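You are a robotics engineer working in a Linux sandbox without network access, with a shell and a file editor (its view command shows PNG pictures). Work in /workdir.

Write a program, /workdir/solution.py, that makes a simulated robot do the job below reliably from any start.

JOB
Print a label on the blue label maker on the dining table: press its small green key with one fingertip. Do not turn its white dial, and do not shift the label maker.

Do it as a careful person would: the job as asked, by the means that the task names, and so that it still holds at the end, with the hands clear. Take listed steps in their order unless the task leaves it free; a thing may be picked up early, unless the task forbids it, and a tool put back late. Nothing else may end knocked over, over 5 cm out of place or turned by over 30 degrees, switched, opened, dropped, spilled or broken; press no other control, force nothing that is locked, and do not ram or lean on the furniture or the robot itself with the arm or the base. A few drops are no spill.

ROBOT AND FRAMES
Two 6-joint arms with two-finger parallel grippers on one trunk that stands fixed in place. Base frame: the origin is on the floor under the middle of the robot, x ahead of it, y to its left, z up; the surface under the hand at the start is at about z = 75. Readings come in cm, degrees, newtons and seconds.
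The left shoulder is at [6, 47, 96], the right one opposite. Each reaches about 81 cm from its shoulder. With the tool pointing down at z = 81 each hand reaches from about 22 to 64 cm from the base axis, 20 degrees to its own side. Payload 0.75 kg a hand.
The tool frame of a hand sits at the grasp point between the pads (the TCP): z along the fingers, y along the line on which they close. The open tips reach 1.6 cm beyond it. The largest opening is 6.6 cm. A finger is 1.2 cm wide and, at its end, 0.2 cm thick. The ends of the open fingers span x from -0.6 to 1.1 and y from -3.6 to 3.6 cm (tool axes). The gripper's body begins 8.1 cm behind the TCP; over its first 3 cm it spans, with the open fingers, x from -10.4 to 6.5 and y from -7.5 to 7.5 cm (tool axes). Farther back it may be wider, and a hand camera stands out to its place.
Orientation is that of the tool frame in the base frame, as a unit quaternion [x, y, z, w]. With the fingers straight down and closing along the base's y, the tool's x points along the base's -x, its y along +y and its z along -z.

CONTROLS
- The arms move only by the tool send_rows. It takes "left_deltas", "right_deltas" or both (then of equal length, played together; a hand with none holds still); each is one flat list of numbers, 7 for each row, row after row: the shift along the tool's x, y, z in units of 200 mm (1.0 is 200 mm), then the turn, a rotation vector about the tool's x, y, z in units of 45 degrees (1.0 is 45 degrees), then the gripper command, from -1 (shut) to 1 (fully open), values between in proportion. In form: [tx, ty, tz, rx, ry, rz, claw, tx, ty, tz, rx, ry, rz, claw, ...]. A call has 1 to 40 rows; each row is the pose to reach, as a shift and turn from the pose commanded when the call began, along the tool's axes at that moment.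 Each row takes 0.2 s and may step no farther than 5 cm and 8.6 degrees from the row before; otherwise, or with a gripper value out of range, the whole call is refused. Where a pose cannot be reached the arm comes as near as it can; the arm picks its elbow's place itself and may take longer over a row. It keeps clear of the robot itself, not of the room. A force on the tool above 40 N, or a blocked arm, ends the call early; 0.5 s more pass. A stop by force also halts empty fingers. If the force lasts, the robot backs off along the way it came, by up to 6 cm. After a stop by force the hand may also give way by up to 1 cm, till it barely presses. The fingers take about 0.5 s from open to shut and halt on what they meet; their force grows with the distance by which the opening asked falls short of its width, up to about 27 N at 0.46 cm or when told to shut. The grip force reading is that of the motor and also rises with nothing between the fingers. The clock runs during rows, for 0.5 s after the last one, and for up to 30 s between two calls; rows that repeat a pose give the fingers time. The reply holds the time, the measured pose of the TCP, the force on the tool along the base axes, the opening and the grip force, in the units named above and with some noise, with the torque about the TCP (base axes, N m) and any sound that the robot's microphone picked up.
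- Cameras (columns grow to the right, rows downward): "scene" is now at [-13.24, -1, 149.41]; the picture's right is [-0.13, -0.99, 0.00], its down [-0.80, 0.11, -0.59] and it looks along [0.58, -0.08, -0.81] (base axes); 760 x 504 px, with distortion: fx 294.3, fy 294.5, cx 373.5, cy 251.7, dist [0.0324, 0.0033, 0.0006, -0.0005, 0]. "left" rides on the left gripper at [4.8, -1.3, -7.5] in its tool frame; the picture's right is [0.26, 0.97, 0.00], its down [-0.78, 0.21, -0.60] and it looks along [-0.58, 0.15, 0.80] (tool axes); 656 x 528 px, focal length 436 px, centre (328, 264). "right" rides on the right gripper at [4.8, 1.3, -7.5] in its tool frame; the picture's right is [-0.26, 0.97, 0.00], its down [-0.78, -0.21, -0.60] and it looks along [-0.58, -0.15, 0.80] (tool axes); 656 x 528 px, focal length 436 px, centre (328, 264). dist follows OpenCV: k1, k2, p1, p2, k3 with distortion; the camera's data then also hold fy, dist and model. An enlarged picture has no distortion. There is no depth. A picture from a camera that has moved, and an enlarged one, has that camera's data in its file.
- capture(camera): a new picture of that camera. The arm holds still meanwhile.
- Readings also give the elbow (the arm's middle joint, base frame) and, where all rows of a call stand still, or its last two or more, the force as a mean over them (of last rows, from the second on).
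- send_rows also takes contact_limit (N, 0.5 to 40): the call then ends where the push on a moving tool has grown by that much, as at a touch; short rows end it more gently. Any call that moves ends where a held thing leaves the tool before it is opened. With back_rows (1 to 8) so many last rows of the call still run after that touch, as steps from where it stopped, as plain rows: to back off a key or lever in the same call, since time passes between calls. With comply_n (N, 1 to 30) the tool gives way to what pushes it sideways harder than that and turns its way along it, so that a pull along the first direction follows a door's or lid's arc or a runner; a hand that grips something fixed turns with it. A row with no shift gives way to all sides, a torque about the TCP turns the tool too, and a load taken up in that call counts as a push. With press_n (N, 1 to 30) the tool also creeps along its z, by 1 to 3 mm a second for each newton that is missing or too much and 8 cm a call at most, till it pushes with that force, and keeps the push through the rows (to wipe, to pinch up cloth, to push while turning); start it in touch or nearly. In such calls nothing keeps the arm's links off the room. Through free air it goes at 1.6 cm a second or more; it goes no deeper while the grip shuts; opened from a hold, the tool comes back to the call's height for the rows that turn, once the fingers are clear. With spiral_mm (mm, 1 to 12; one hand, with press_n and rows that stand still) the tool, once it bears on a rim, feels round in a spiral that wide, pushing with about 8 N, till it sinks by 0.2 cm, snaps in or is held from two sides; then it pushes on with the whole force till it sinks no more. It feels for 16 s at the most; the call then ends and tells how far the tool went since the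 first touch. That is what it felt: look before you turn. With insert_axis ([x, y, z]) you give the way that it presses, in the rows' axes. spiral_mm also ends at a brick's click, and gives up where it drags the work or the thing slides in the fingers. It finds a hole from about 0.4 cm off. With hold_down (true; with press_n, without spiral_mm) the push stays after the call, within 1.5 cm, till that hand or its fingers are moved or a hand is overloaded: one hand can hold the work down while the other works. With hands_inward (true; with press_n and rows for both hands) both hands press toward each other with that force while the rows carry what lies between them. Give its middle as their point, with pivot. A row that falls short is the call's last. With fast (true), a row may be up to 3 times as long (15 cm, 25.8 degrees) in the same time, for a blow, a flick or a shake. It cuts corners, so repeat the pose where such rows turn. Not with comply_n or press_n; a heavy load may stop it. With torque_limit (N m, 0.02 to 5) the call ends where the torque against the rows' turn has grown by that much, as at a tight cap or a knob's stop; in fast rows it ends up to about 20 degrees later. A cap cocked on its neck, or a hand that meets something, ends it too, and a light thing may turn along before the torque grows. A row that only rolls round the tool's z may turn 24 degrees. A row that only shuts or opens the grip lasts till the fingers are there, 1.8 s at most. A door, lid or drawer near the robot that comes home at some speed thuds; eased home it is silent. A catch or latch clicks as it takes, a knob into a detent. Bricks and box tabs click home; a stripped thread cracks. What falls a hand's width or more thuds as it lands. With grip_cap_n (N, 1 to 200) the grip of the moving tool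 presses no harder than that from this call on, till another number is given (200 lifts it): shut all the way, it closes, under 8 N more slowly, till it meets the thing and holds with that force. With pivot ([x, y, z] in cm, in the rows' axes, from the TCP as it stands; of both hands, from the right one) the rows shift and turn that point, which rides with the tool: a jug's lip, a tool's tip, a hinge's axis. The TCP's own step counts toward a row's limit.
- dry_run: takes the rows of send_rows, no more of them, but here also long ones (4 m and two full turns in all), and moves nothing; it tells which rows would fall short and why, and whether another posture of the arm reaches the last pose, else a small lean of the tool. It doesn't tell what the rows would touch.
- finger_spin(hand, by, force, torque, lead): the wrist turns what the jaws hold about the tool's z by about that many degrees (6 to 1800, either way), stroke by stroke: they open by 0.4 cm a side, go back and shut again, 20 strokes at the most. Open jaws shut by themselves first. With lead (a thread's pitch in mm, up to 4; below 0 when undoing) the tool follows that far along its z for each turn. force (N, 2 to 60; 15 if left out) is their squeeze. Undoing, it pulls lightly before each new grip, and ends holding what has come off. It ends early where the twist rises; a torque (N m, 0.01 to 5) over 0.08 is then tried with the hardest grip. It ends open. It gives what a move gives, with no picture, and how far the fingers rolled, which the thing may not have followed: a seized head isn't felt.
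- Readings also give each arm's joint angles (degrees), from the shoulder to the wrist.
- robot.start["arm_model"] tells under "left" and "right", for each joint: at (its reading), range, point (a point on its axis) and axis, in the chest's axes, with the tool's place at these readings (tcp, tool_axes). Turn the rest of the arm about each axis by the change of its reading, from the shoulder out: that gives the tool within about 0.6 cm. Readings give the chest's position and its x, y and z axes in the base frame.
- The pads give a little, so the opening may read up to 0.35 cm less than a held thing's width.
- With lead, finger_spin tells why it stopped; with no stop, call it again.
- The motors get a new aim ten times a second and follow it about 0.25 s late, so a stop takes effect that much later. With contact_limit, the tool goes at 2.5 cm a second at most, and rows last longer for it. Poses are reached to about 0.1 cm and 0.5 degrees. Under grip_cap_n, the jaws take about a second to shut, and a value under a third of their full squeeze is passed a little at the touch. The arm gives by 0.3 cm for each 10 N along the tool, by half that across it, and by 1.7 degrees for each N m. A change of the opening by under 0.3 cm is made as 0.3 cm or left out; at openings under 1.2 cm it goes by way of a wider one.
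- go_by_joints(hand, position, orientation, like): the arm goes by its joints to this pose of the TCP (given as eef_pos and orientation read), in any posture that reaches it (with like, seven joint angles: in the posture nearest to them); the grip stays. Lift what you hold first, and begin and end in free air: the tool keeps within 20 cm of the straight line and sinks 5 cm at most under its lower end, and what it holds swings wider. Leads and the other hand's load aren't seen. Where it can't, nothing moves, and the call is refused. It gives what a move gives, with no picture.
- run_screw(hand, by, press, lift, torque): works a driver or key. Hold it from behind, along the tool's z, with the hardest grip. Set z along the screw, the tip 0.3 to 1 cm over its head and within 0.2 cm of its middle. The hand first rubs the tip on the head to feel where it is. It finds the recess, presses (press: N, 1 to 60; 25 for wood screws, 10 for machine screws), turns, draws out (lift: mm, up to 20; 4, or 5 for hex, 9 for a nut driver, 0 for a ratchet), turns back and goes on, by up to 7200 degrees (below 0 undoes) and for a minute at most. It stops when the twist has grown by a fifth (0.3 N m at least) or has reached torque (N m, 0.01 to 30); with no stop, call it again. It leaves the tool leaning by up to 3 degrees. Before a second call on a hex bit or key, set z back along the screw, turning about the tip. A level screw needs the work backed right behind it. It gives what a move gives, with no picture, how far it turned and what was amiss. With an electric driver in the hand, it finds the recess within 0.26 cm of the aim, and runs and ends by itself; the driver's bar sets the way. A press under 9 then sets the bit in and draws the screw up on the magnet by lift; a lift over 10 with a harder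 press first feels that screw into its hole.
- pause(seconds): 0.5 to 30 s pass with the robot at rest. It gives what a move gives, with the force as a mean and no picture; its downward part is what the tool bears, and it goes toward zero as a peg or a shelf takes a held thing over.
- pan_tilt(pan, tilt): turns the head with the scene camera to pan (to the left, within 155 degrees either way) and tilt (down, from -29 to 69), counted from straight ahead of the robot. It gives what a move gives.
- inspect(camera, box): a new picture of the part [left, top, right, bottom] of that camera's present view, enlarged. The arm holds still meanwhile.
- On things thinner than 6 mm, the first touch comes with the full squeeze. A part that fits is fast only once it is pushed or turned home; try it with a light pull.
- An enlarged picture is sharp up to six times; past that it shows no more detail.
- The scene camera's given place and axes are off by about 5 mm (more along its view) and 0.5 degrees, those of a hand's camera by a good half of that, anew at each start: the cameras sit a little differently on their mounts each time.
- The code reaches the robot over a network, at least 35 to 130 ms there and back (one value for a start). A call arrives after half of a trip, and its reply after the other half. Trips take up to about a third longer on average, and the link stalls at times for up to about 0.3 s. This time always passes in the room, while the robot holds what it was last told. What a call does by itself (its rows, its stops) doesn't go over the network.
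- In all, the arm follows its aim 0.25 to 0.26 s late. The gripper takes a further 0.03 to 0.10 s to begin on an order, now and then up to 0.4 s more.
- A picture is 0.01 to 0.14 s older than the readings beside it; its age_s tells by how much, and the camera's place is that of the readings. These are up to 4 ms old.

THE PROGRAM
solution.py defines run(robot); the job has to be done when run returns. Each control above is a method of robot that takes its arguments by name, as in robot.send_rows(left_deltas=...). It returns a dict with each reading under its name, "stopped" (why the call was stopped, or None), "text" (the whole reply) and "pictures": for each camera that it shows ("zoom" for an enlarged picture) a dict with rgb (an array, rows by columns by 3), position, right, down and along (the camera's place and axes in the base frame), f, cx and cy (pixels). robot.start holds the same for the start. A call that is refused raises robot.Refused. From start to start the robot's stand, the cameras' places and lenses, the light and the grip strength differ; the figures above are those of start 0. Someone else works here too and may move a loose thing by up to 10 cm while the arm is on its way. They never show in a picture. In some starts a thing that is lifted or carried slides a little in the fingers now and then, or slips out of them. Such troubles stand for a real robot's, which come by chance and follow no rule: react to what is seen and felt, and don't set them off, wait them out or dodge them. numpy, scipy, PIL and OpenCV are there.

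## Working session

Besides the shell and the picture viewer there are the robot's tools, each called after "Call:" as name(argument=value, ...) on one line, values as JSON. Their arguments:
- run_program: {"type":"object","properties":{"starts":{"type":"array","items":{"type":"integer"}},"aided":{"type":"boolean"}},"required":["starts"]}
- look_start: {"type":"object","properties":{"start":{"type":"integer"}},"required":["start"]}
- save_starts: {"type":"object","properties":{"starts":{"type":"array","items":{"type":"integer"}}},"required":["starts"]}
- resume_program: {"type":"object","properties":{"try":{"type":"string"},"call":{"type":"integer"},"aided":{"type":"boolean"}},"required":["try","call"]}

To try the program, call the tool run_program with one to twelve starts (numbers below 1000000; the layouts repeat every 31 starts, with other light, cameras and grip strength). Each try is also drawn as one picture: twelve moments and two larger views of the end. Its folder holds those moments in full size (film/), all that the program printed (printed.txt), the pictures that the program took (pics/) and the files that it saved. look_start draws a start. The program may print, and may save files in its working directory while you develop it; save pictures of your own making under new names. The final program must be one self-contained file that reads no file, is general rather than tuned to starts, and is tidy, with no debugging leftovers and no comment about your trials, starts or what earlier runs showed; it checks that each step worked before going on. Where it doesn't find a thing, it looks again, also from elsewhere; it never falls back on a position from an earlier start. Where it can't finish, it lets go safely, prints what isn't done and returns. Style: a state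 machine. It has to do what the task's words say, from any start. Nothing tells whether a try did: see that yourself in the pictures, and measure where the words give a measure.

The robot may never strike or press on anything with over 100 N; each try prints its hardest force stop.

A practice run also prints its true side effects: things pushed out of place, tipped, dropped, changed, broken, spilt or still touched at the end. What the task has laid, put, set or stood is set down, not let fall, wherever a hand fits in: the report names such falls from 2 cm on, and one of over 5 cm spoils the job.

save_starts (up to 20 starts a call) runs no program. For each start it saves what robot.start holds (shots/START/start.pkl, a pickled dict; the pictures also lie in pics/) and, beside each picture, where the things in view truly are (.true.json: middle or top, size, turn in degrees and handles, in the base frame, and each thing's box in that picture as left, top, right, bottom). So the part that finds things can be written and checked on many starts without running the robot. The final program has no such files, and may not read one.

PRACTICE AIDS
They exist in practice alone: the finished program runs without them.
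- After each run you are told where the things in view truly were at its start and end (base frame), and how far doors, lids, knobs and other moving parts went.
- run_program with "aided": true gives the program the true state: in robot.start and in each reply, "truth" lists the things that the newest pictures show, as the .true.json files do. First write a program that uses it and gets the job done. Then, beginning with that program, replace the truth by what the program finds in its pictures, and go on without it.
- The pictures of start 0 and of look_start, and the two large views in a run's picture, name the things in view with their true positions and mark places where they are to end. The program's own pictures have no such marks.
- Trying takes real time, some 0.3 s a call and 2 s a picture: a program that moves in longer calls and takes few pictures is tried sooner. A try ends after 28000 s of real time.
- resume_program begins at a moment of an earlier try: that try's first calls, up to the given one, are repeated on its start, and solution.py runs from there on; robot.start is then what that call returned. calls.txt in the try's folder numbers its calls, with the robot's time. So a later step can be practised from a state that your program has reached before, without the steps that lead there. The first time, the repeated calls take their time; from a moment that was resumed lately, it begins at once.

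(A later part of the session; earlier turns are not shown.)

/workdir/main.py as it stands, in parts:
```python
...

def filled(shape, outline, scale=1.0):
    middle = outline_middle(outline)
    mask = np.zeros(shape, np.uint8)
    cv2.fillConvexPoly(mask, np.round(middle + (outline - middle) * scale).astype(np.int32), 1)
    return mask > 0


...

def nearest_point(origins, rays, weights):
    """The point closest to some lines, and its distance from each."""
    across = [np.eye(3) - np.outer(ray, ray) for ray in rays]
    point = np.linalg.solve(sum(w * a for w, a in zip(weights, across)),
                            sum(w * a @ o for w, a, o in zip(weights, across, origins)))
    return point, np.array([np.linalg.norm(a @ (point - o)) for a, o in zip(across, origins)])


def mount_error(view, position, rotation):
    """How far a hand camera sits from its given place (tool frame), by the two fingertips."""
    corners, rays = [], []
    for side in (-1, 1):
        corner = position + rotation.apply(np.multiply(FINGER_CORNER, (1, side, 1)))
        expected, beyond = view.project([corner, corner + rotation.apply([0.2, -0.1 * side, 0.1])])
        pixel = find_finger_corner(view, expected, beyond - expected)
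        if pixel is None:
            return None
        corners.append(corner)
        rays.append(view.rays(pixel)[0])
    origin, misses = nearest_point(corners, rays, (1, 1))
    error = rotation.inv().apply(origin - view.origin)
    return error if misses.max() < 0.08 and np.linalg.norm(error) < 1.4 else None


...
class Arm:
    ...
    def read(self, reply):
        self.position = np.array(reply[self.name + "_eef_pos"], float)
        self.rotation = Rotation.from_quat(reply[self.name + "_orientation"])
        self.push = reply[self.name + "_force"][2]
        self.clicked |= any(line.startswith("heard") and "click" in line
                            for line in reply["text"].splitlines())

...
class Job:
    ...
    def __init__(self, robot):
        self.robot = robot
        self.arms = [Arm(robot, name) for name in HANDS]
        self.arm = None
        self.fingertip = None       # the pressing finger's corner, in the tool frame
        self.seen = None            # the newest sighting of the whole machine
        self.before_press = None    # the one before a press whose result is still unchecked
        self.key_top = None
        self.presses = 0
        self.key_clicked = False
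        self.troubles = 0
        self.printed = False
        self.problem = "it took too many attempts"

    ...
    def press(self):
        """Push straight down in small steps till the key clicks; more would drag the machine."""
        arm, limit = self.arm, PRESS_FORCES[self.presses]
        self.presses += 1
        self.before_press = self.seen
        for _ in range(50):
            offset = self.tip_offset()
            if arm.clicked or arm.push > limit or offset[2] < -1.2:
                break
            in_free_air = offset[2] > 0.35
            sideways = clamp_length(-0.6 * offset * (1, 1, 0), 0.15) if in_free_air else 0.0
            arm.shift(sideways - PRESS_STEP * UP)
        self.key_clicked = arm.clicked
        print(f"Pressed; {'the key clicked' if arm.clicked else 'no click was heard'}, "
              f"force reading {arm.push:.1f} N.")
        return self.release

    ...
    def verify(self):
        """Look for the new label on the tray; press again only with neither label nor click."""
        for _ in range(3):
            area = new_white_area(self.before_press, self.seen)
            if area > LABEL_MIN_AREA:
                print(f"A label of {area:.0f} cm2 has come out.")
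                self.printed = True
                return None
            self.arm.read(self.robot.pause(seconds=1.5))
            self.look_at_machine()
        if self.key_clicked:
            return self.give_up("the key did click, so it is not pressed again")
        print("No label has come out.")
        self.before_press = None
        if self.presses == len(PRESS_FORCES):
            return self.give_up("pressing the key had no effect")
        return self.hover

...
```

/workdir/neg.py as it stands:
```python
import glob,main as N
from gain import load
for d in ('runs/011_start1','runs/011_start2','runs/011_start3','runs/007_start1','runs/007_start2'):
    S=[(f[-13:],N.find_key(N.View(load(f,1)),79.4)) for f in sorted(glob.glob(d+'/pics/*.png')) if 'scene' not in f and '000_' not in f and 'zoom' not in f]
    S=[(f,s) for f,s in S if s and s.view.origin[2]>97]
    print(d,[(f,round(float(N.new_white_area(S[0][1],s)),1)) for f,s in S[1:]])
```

Call:
run_program(starts=[300,301,302,303,304,305,306,307,308,309,310,311])

```text
start 300: the program ran to its end; ended at 25 s after 24 calls; force stops 0; side effects: none; picture: runs/018_start300/film.png
truly, at the start (base frame, cm): label maker print button middle [56.5, 9.5, 79.4], slid to -0.0 (shut 0.0, open 0.3); label word dial middle [61.5, 15.0, 80.3], turned to 0.0 degrees (shut 0.0, open 120.0); label maker middle [58.0, 13.0, 77.0], turned -90.0 degrees; badge blank middle [60.0, -20.5, 75.4], turned -90.0 degrees
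truly, at the end (base frame, cm): label maker print button middle [56.4, 9.6, 79.4], slid to -0.0 (shut 0.0, open 0.3); label word dial middle [61.5, 15.0, 80.3], turned to 0.0 degrees (shut 0.0, open 120.0); label maker middle [58.0, 13.1, 77.0], turned -90.0 degrees
truly, parts that move: label maker print button slides from 0 (shut) to 3 (open) mm: -0 at the start, -0 to 1.9 on the way, -0 at the end; label word dial turns from 0 (shut) to 120 (open) degrees: 0 at the start, 0 to 0 on the way, 0 at the end; badge press lever turns from 0 (shut) to 78 (open) degrees: -0 at the start, -0 to -0 on the way, -0 at the end; crank lantern switch turns from 0 (shut) to 44 (open) degrees: -0 at the start, -0 to -0 on the way, -0 at the end
Key at [56.7  9.4 79.8]; the left fingertip is 1.0 cm over it and 0.1 cm to the side.
Pressed; the key clicked, force reading 7.2 N.
A label of 15 cm2 has come out.
Done: the label is printed.

start 301: the program ran to its end; ended at 26 s after 25 calls; force stops 0; side effects: none; picture: runs/018_start301/film.png
truly, at the start (base frame, cm): label maker print button middle [51.5, -0.5, 79.4], slid to -0.0 (shut 0.0, open 0.3); label word dial middle [56.5, 5.0, 80.3], turned to 0.0 degrees (shut 0.0, open 120.0); label maker middle [53.0, 3.0, 77.0], turned -90.0 degrees; badge press lever middle [68.9, -17.0, 95.2], turned to -0.0 degrees (shut 0.0, open 78.0); badge blank middle [55.0, -30.5, 75.4], turned -90.0 degrees; badge press middle [66.0, -17.0, 79.1], turned -90.0 degrees; badge blank middle [62.2, -30.5, 75.4], turned -90.0 degrees; rubber stamp middle [55.0, -41.0, 78.1], turned -90.0 degrees
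truly, at the end (base frame, cm): label maker print button middle [51.5, -0.5, 79.4], slid to -0.0 (shut 0.0, open 0.3); label word dial middle [56.5, 5.0, 80.3], turned to 0.0 degrees (shut 0.0, open 120.0); badge blank middle [55.0, -30.5, 75.4], turned -90.0 degrees; label maker middle [53.0, 3.0, 77.0], turned -90.0 degrees; rubber stamp middle [55.0, -41.0, 78.1], turned -90.0 degrees; badge press lever middle [68.9, -17.0, 95.2], turned to -0.0 degrees (shut 0.0, open 78.0)
truly, parts that move: label maker print button slides from 0 (shut) to 3 (open) mm: -0 at the start, -0 to 2.7 on the way, -0 at the end; label word dial turns from 0 (shut) to 120 (open) degrees: 0 at the start, 0 to 0 on the way, 0 at the end; badge press lever turns from 0 (shut) to 78 (open) degrees: -0 at the start, -0 to -0 on the way, -0 at the end
Key at [51.7 -0.8 79.4]; the right fingertip is 1.2 cm over it and 0.1 cm to the side.
Pressed; the key clicked, force reading 7.7 N.
A label of 15 cm2 has come out.
Done: the label is printed.

start 302: the program ran to its end; ended at 27 s after 26 calls; force stops 0; side effects: none; picture: runs/018_start302/film.png
truly, at the start (base frame, cm): label maker print button middle [56.5, 4.5, 79.4], slid to -0.0 (shut 0.0, open 0.3); label word dial middle [61.5, 10.0, 80.3], turned to 0.0 degrees (shut 0.0, open 120.0); badge blank middle [60.0, -25.5, 75.4], turned -90.0 degrees; badge press lever middle [73.9, -12.0, 95.2], turned to -0.0 degrees (shut 0.0, open 78.0); label maker middle [58.0, 8.0, 77.0], turned -90.0 degrees; rubber stamp middle [60.0, -36.0, 78.1], turned -90.0 degrees; badge blank middle [67.2, -25.5, 75.4], turned -90.0 degrees; badge press middle [71.0, -12.0, 79.1], turned -90.0 degrees; ink pad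 middle [60.0, -44.0, 75.7], turned 0.0 degrees; badge blank middle [74.4, -25.5, 75.4], turned -90.0 degrees
truly, at the end (base frame, cm): label maker print button middle [56.5, 4.5, 79.4], slid to -0.0 (shut 0.0, open 0.3); label word dial middle [61.5, 10.0, 80.3], turned to 0.0 degrees (shut 0.0, open 120.0); badge blank middle [60.0, -25.5, 75.4], turned -90.0 degrees; rubber stamp middle [60.0, -36.0, 78.1], turned -90.0 degrees; label maker middle [58.0, 8.0, 77.0], turned -90.0 degrees; ink pad middle [60.0, -44.0, 75.7], turned 0.0 degrees
truly, parts that move: label maker print button slides from 0 (shut) to 3 (open) mm: -0 at the start, -0 to 3 on the way, -0 at the end; label word dial turns from 0 (shut) to 120 (open) degrees: 0 at the start, 0 to 0 on the way, 0 at the end; badge press lever turns from 0 (shut) to 78 (open) degrees: -0 at the start, -0 to -0 on the way, -0 at the end; crank lantern switch turns from 0 (shut) to 44 (open) degrees: -0 at the start, -0 to -0 on the way, -0 at the end
Key at [56.4  3.5 80.2]; the left fingertip is 1.2 cm over it and 0.2 cm to the side.
Pressed; the key clicked, force reading 8.1 N.
A label of 15 cm2 has come out.
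Done: the label is printed.

start 303: the program ran to its end; ended at 25 s after 23 calls; force stops 0; side effects: none; picture: runs/018_start303/film.png
truly, at the start (base frame, cm): label maker print button middle [56.5, 9.5, 79.4], slid to -0.0 (shut 0.0, open 0.3); label word dial middle [61.5, 15.0, 80.3], turned to 0.0 degrees (shut 0.0, open 120.0); label maker middle [58.0, 13.0, 77.0], turned -90.0 degrees; badge blank middle [60.0, -20.5, 75.4], turned -90.0 degrees; rubber stamp middle [60.0, -31.0, 78.1], turned -90.0 degrees; badge press lever middle [73.9, -7.0, 95.2], turned to -0.0 degrees (shut 0.0, open 78.0); badge blank middle [67.2, -20.5, 75.4], turned -90.0 degrees; badge press middle [71.0, -7.0, 79.1], turned -90.0 degrees; ink pad middle [60.0, -39.0, 75.7], turned 0.0 degrees
truly, at the end (base frame, cm): label maker print button middle [56.5, 9.5, 79.4], slid to -0.0 (shut 0.0, open 0.3); label word dial middle [61.5, 15.0, 80.3], turned to 0.0 degrees (shut 0.0, open 120.0); label maker middle [58.0, 13.0, 77.0], turned -90.0 degrees; badge blank middle [60.0, -20.5, 75.4], turned -90.0 degrees; rubber stamp middle [60.0, -31.0, 78.1], turned -90.0 degrees
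truly, parts that move: label maker print button slides from 0 (shut) to 3 (open) mm: -0 at the start, -0 to 1.9 on the way, -0 at the end; label word dial turns from 0 (shut) to 120 (open) degrees: 0 at the start, 0 to 0 on the way, 0 at the end; badge press lever turns from 0 (shut) to 78 (open) degrees: -0 at the start, -0 to -0 on the way, -0 at the end; crank lantern switch turns from 0 (shut) to 44 (open) degrees: -0 at the start, -0 to -0 on the way, -0 at the end
Key at [56.6  9.9 79.5]; the left fingertip is 1.1 cm over it and 0.2 cm to the side.
Pressed; the key clicked, force reading 5.7 N.
A label of 15 cm2 has come out.
Done: the label is printed.

start 304: the program ran to its end; ended at 28 s after 25 calls; force stops 0; side effects: none; picture: runs/018_start304/film.png
truly, at the start (base frame, cm): label maker print button middle [51.5, -0.5, 79.4], slid to -0.0 (shut 0.0, open 0.3); label word dial middle [56.5, 5.0, 80.3], turned to 0.0 degrees (shut 0.0, open 120.0); badge blank middle [55.0, -30.5, 75.4], turned -90.0 degrees; badge press lever middle [68.9, -17.0, 95.2], turned to -0.0 degrees (shut 0.0, open 78.0); rubber stamp middle [55.0, -41.0, 78.1], turned -90.0 degrees; badge blank middle [62.2, -30.5, 75.4], turned -90.0 degrees; badge press middle [66.0, -17.0, 79.1], turned -90.0 degrees; label maker middle [53.0, 3.0, 77.0], turned -90.0 degrees; ink pad middle [55.0, -49.0, 75.7], turned 0.0 degrees; badge blank middle [69.4, -30.5, 75.4], turned -90.0 degrees; greeting card middle [69.0, -45.0, 75.0], turned -90.0 degrees; rechargeable battery middle [57.0, -56.0, 75.7], turned 90.0 degrees
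truly, at the end (base frame, cm): label maker print button middle [51.5, -0.5, 79.4], slid to -0.0 (shut 0.0, open 0.3); label word dial middle [56.5, 5.0, 80.3], turned to 0.0 degrees (shut 0.0, open 120.0); badge blank middle [55.0, -30.5, 75.4], turned -90.0 degrees; rubber stamp middle [55.0, -41.0, 78.1], turned -90.0 degrees; badge press lever middle [68.9, -17.0, 95.2], turned to -0.0 degrees (shut 0.0, open 78.0); badge blank middle [62.2, -30.5, 75.4], turned -90.0 degrees; ink pad middle [55.0, -49.0, 75.7], turned 0.0 degrees; label maker middle [53.0, 3.0, 77.0], turned -90.0 degrees; badge press middle [66.0, -17.0, 79.1], turned -90.0 degrees
truly, parts that move: label maker print button slides from 0 (shut) to 3 (open) mm: -0 at the start, -0 to 2.2 on the way, -0 at the end; label word dial turns from 0 (shut) to 120 (open) degrees: 0 at the start, 0 to 0 on the way, 0 at the end; badge press lever turns from 0 (shut) to 78 (open) degrees: -0 at the start, -0 to -0 on the way, -0 at the end; crank lantern switch turns from 0 (shut) to 44 (open) degrees: -0 at the start, -0 to -0 on the way, -0 at the end
Key at [51.4 -1.5 80.3]; the left fingertip is 1.1 cm over it and 0.2 cm to the side.
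Pressed; the key clicked, force reading 7.6 N.
A label of 15 cm2 has come out.
Done: the label is printed.

start 305: the program ran to its end; ended at 26 s after 26 calls; force stops 0; side effects: none; picture: runs/018_start305/film.png
truly, at the start (base frame, cm): label maker print button middle [56.5, 4.5, 79.4], slid to -0.0 (shut 0.0, open 0.3); label word dial middle [61.5, 10.0, 80.3], turned to 0.0 degrees (shut 0.0, open 120.0); label maker middle [58.0, 8.0, 77.0], turned -90.0 degrees; badge blank middle [60.0, -25.5, 75.4], turned -90.0 degrees; badge press lever middle [73.9, -12.0, 95.2], turned to -0.0 degrees (shut 0.0, open 78.0); rubber stamp middle [60.0, -36.0, 78.1], turned -90.0 degrees; badge blank middle [67.2, -25.5, 75.4], turned -90.0 degrees; badge press middle [71.0, -12.0, 79.1], turned -90.0 degrees; ink pad middle [60.0, -44.0, 75.7], turned 0.0 degrees; badge blank middle [74.4, -25.5, 75.4], turned -90.0 degrees
truly, at the end (base frame, cm): label maker print button middle [56.5, 4.5, 79.4], slid to -0.0 (shut 0.0, open 0.3); label word dial middle [61.5, 10.0, 80.3], turned to 0.0 degrees (shut 0.0, open 120.0); badge blank middle [60.0, -25.5, 75.4], turned -90.0 degrees; rubber stamp middle [60.0, -36.0, 78.1], turned -90.0 degrees; label maker middle [58.0, 8.0, 77.0], turned -90.0 degrees; ink pad middle [60.0, -44.0, 75.7], turned 0.0 degrees
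truly, parts that move: label maker print button slides from 0 (shut) to 3 (open) mm: -0 at the start, -0 to 2.4 on the way, -0 at the end; label word dial turns from 0 (shut) to 120 (open) degrees: 0 at the start, 0 to 0 on the way, 0 at the end; badge press lever turns from 0 (shut) to 78 (open) degrees: -0 at the start, -0 to -0 on the way, -0 at the end; crank lantern switch turns from 0 (shut) to 44 (open) degrees: -0 at the start, -0 to -0 on the way, -0 at the end
Key at [56.3  4.3 80.1]; the left fingertip is 1.1 cm over it and 0.1 cm to the side.
Pressed; the key clicked, force reading 6.4 N.
A label of 16 cm2 has come out.
Done: the label is printed.

start 306: the program ran to its end; ended at 27 s after 26 calls; force stops 0; side effects: none; picture: runs/018_start306/film.png
truly, at the start (base frame, cm): label maker print button middle [51.5, -0.5, 79.4], slid to -0.0 (shut 0.0, open 0.3); label word dial middle [56.5, 5.0, 80.3], turned to 0.0 degrees (shut 0.0, open 120.0); badge press lever middle [68.9, -17.0, 95.2], turned to -0.0 degrees (shut 0.0, open 78.0); badge blank middle [55.0, -30.5, 75.4], turned -90.0 degrees; label maker middle [53.0, 3.0, 77.0], turned -90.0 degrees; badge blank middle [62.2, -30.5, 75.4], turned -90.0 degrees; badge press middle [66.0, -17.0, 79.1], turned -90.0 degrees; rubber stamp middle [55.0, -41.0, 78.1], turned -90.0 degrees; badge blank middle [69.4, -30.5, 75.4], turned -90.0 degrees; ink pad middle [55.0, -49.0, 75.7], turned 0.0 degrees
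truly, at the end (base frame, cm): label maker print button middle [51.5, -0.5, 79.4], slid to -0.0 (shut 0.0, open 0.3); label word dial middle [56.5, 5.0, 80.3], turned to 0.0 degrees (shut 0.0, open 120.0); badge blank middle [55.0, -30.5, 75.4], turned -90.0 degrees; label maker middle [53.0, 3.0, 77.0], turned -90.0 degrees; rubber stamp middle [55.0, -41.0, 78.1], turned -90.0 degrees; badge press lever middle [68.9, -17.0, 95.2], turned to -0.0 degrees (shut 0.0, open 78.0)
truly, parts that move: label maker print button slides from 0 (shut) to 3 (open) mm: -0 at the start, -0 to 2 on the way, -0 at the end; label word dial turns from 0 (shut) to 120 (open) degrees: 0 at the start, 0 to 0 on the way, 0 at the end; badge press lever turns from 0 (shut) to 78 (open) degrees: -0 at the start, -0 to -0 on the way, -0 at the end
Key at [51.4 -0.3 79.5]; the right fingertip is 1.1 cm over it and 0.1 cm to the side.
Pressed; the key clicked, force reading 8.8 N.
A label of 15 cm2 has come out.
Done: the label is printed.

start 307: the program ran to its end; ended at 26 s after 25 calls; force stops 0; side effects: none; picture: runs/018_start307/film.png
truly, at the start (base frame, cm): label maker print button middle [56.5, 4.5, 79.4], slid to -0.0 (shut 0.0, open 0.3); label word dial middle [61.5, 10.0, 80.3], turned to 0.0 degrees (shut 0.0, open 120.0); label maker middle [58.0, 8.0, 77.0], turned -90.0 degrees; badge blank middle [60.0, -25.5, 75.4], turned -90.0 degrees; rubber stamp middle [60.0, -36.0, 78.1], turned -90.0 degrees; badge press lever middle [73.9, -12.0, 95.2], turned to -0.0 degrees (shut 0.0, open 78.0); badge blank middle [67.2, -25.5, 75.4], turned -90.0 degrees
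truly, at the end (base frame, cm): label maker print button middle [56.5, 4.5, 79.4], slid to -0.0 (shut 0.0, open 0.3); label word dial middle [61.5, 10.0, 80.3], turned to 0.0 degrees (shut 0.0, open 120.0); badge blank middle [60.0, -25.5, 75.4], turned -90.0 degrees; label maker middle [58.0, 8.0, 77.0], turned -90.0 degrees; rubber stamp middle [60.0, -36.0, 78.1], turned -90.0 degrees
truly, parts that move: label maker print button slides from 0 (shut) to 3 (open) mm: -0 at the start, -0 to 2.9 on the way, -0 at the end; label word dial turns from 0 (shut) to 120 (open) degrees: 0 at the start, 0 to 0 on the way, 0 at the end; badge press lever turns from 0 (shut) to 78 (open) degrees: -0 at the start, -0 to -0 on the way, -0 at the end; crank lantern switch turns from 0 (shut) to 44 (open) degrees: -0 at the start, -0 to -0 on the way, -0 at the end
Key at [56.7  4.  79.8]; the left fingertip is 1.3 cm over it and 0.1 cm to the side.
Pressed; the key clicked, force reading 7.5 N.
A label of 15 cm2 has come out.
Done: the label is printed.

start 308: the program ran to its end; ended at 29 s after 27 calls; force stops 0; side effects: none; picture: runs/018_start308/film.png
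truly, at the start (base frame, cm): label maker print button middle [56.5, 4.5, 79.4], slid to -0.0 (shut 0.0, open 0.3); label word dial middle [61.5, 10.0, 80.3], turned to 0.0 degrees (shut 0.0, open 120.0); label maker middle [58.0, 8.0, 77.0], turned -90.0 degrees; badge blank middle [60.0, -25.5, 75.4], turned -90.0 degrees; badge press lever middle [73.9, -12.0, 95.2], turned to -0.0 degrees (shut 0.0, open 78.0); rubber stamp middle [60.0, -36.0, 78.1], turned -90.0 degrees
truly, at the end (base frame, cm): label maker print button middle [56.5, 4.5, 79.4], slid to -0.0 (shut 0.0, open 0.3); label word dial middle [61.5, 10.0, 80.3], turned to 0.0 degrees (shut 0.0, open 120.0); badge blank middle [60.0, -25.5, 75.4], turned -90.0 degrees; label maker middle [58.0, 8.0, 77.0], turned -90.0 degrees; rubber stamp middle [60.0, -36.0, 78.1], turned -90.0 degrees
truly, parts that move: label maker print button slides from 0 (shut) to 3 (open) mm: -0 at the start, -0 to 2.7 on the way, -0 at the end; label word dial turns from 0 (shut) to 120 (open) degrees: 0 at the start, 0 to 0 on the way, 0 at the end; badge press lever turns from 0 (shut) to 78 (open) degrees: -0 at the start, -0 to -0 on the way, -0 at the end; crank lantern switch turns from 0 (shut) to 44 (open) degrees: -0 at the start, -0 to -0 on the way, -0 at the end
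Key at [56.5  4.3 79.7]; the left fingertip is 1.1 cm over it and 0.3 cm to the side.
Pressed; the key clicked, force reading 7.8 N.
A label of 15 cm2 has come out.
Done: the label is printed.

start 309: the program ran to its end; ended at 26 s after 26 calls; force stops 0; side effects: none; picture: runs/018_start309/film.png
truly, at the start (base frame, cm): label maker print button middle [56.5, 4.5, 79.4], slid to -0.0 (shut 0.0, open 0.3); label word dial middle [61.5, 10.0, 80.3], turned to 0.0 degrees (shut 0.0, open 120.0); badge blank middle [60.0, -25.5, 75.4], turned -90.0 degrees; rubber stamp middle [60.0, -36.0, 78.1], turned -90.0 degrees; badge press lever middle [73.9, -12.0, 95.2], turned to -0.0 degrees (shut 0.0, open 78.0); label maker middle [58.0, 8.0, 77.0], turned -90.0 degrees; badge blank middle [67.2, -25.5, 75.4], turned -90.0 degrees; badge press middle [71.0, -12.0, 79.1], turned -90.0 degrees; ink pad middle [60.0, -44.0, 75.7], turned 0.0 degrees; badge blank middle [74.4, -25.5, 75.4], turned -90.0 degrees
truly, at the end (base frame, cm): label maker print button middle [56.5, 4.5, 79.4], slid to -0.0 (shut 0.0, open 0.3); label word dial middle [61.5, 10.0, 80.3], turned to 0.0 degrees (shut 0.0, open 120.0); badge blank middle [60.0, -25.5, 75.4], turned -90.0 degrees; rubber stamp middle [60.0, -36.0, 78.1], turned -90.0 degrees; label maker middle [58.0, 8.0, 77.0], turned -90.0 degrees
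truly, parts that move: label maker print button slides from 0 (shut) to 3 (open) mm: -0 at the start, -0 to 2.5 on the way, -0 at the end; label word dial turns from 0 (shut) to 120 (open) degrees: 0 at the start, 0 to 0 on the way, 0 at the end; badge press lever turns from 0 (shut) to 78 (open) degrees: -0 at the start, -0 to -0 on the way, -0 at the end; crank lantern switch turns from 0 (shut) to 44 (open) degrees: -0 at the start, -0 to -0 on the way, -0 at the end
Key at [56.3  3.9 80. ]; the left fingertip is 1.2 cm over it and 0.0 cm to the side.
Pressed; the key clicked, force reading 7.6 N.
A label of 15 cm2 has come out.
Done: the label is printed.

start 310: the program ran to its end; ended at 27 s after 26 calls; force stops 0; side effects: none; picture: runs/018_start310/film.png
truly, at the start (base frame, cm): label maker print button middle [51.5, 4.5, 79.4], slid to -0.0 (shut 0.0, open 0.3); label word dial middle [56.5, 10.0, 80.3], turned to 0.0 degrees (shut 0.0, open 120.0); label maker middle [53.0, 8.0, 77.0], turned -90.0 degrees; badge press lever middle [68.9, -12.0, 95.2], turned to -0.0 degrees (shut 0.0, open 78.0); badge blank middle [55.0, -25.5, 75.4], turned -90.0 degrees; rubber stamp middle [55.0, -36.0, 78.1], turned -90.0 degrees; badge blank middle [62.2, -25.5, 75.4], turned -90.0 degrees; badge press middle [66.0, -12.0, 79.1], turned -90.0 degrees
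truly, at the end (base frame, cm): label maker print button middle [51.5, 4.5, 79.4], slid to -0.0 (shut 0.0, open 0.3); label word dial middle [56.5, 10.0, 80.3], turned to 0.0 degrees (shut 0.0, open 120.0); badge blank middle [55.0, -25.5, 75.4], turned -90.0 degrees; label maker middle [53.0, 8.0, 77.0], turned -90.0 degrees; rubber stamp middle [55.0, -36.0, 78.1], turned -90.0 degrees; ink pad middle [55.0, -44.0, 75.7], turned 0.0 degrees; badge blank middle [62.2, -25.5, 75.4], turned -90.0 degrees; badge press lever middle [68.9, -12.0, 95.2], turned to -0.0 degrees (shut 0.0, open 78.0)
truly, parts that move: label maker print button slides from 0 (shut) to 3 (open) mm: -0 at the start, -0 to 2.7 on the way, -0 at the end; label word dial turns from 0 (shut) to 120 (open) degrees: 0 at the start, 0 to 0 on the way, 0 at the end; badge press lever turns from 0 (shut) to 78 (open) degrees: -0 at the start, -0 to -0 on the way, -0 at the end; crank lantern switch turns from 0 (shut) to 44 (open) degrees: -0 at the start, -0 to -0 on the way, -0 at the end
Key at [51.6  4.4 79.7]; the left fingertip is 1.1 cm over it and 0.1 cm to the side.
Pressed; the key clicked, force reading 8.0 N.
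A label of 14 cm2 has come out.
Done: the label is printed.

start 311: the program ran to its end; ended at 25 s after 25 calls; force stops 0; side effects: none; picture: runs/018_start311/film.png
truly, at the start (base frame, cm): label maker print button middle [56.5, 9.5, 79.4], slid to -0.0 (shut 0.0, open 0.3); label word dial middle [61.5, 15.0, 80.3], turned to 0.0 degrees (shut 0.0, open 120.0); label maker middle [58.0, 13.0, 77.0], turned -90.0 degrees; badge blank middle [60.0, -20.5, 75.4], turned -90.0 degrees; badge press lever middle [73.9, -7.0, 95.2], turned to -0.0 degrees (shut 0.0, open 78.0); rubber stamp middle [60.0, -31.0, 78.1], turned -90.0 degrees; badge blank middle [67.2, -20.5, 75.4], turned -90.0 degrees; badge press middle [71.0, -7.0, 79.1], turned -90.0 degrees
truly, at the end (base frame, cm): label maker print button middle [56.5, 9.5, 79.4], slid to -0.0 (shut 0.0, open 0.3); label word dial middle [61.5, 15.0, 80.3], turned to 0.0 degrees (shut 0.0, open 120.0); label maker middle [58.0, 13.0, 77.0], turned -90.0 degrees; badge blank middle [60.0, -20.5, 75.4], turned -90.0 degrees; rubber stamp middle [60.0, -31.0, 78.1], turned -90.0 degrees
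truly, parts that move: label maker print button slides from 0 (shut) to 3 (open) mm: -0 at the start, -0 to 2 on the way, -0 at the end; label word dial turns from 0 (shut) to 120 (open) degrees: 0 at the start, 0 to 0 on the way, 0 at the end; badge press lever turns from 0 (shut) to 78 (open) degrees: -0 at the start, -0 to -0 on the way, -0 at the end; crank lantern switch turns from 0 (shut) to 44 (open) degrees: -0 at the start, -0 to -0 on the way, -0 at the end
Key at [56.5  9.6 79.8]; the left fingertip is 1.0 cm over it and 0.1 cm to the side.
Pressed; the key clicked, force reading 7.0 N.
A label of 15 cm2 has come out.
Done: the label is printed.
```

```bash
cd /workdir && python3 - <<'E'
s=open('main.py').read()
def rep(a,b):
    global s
    assert s.count(a)==1,a
    s=s.replace(a,b)
rep("def nearest_point(origins, rays, weights):","def nearest_point(origins, rays):")
rep('''    point = np.linalg.solve(sum(w * a for w, a in zip(weights, across)),
                            sum(w * a @ o for w, a, o in zip(weights, across, origins)))
''','''    point = np.linalg.solve(sum(across), sum(a @ o for a, o in zip(across, origins)))
''')
rep("nearest_point(corners, rays, (1, 1))","nearest_point(corners, rays)")
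rep("def filled(shape, outline, scale=1.0):",'def filled(shape, outline, scale):\n    """A mask of the outline, enlarged about its middle."""')
rep("        self.key_clicked = False\n","")
rep("        self.key_clicked = arm.clicked\n","")
rep("        if self.key_clicked:\n","        if any(arm.clicked for arm in self.arms):\n")
open('main.py','w').write(s)
E
cp main.py solution.py && python3 offl.py | tail -3 && python3 neg.py && md5sum solution.py
```

```text
40 [ 0.   -0.02  0.    1.02  3.37 -1.5 ] [0.93 0.53 0.   1.04 0.56 0.  ] [1.83 1.24 0.   3.1  4.7  1.5 ] {('left', None), ('right', None), ('scene', 'radial')} 1.3828511238098145
left 40 [-0.12  0.06  0.  ] [0.28 0.16 0.36] 0.8675073695451417
right 40 [-0.03  0.1   0.02] [0.24 0.19 0.3 ] 0.8855659397422004
runs/011_start1 [('/017_left.png', 0.0), ('/020_left.png', 0.0), ('/022_left.png', 0.0), ('/024_left.png', 0.0), ('/051_left.png', 15.2)]
runs/011_start2 [('018_right.png', 0.0), ('020_right.png', 0.0), ('022_right.png', 0.0), ('025_right.png', 0.0), ('051_right.png', 14.9)]
runs/011_start3 []
runs/007_start1 [('/021_left.png', 0.0), ('/048_left.png', 14.3)]
runs/007_start2 [('021_right.png', 0.0), ('049_right.png', 14.2)]
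2e2954c8f2d4c4b5466e1fa0acf8fe37  solution.py
```

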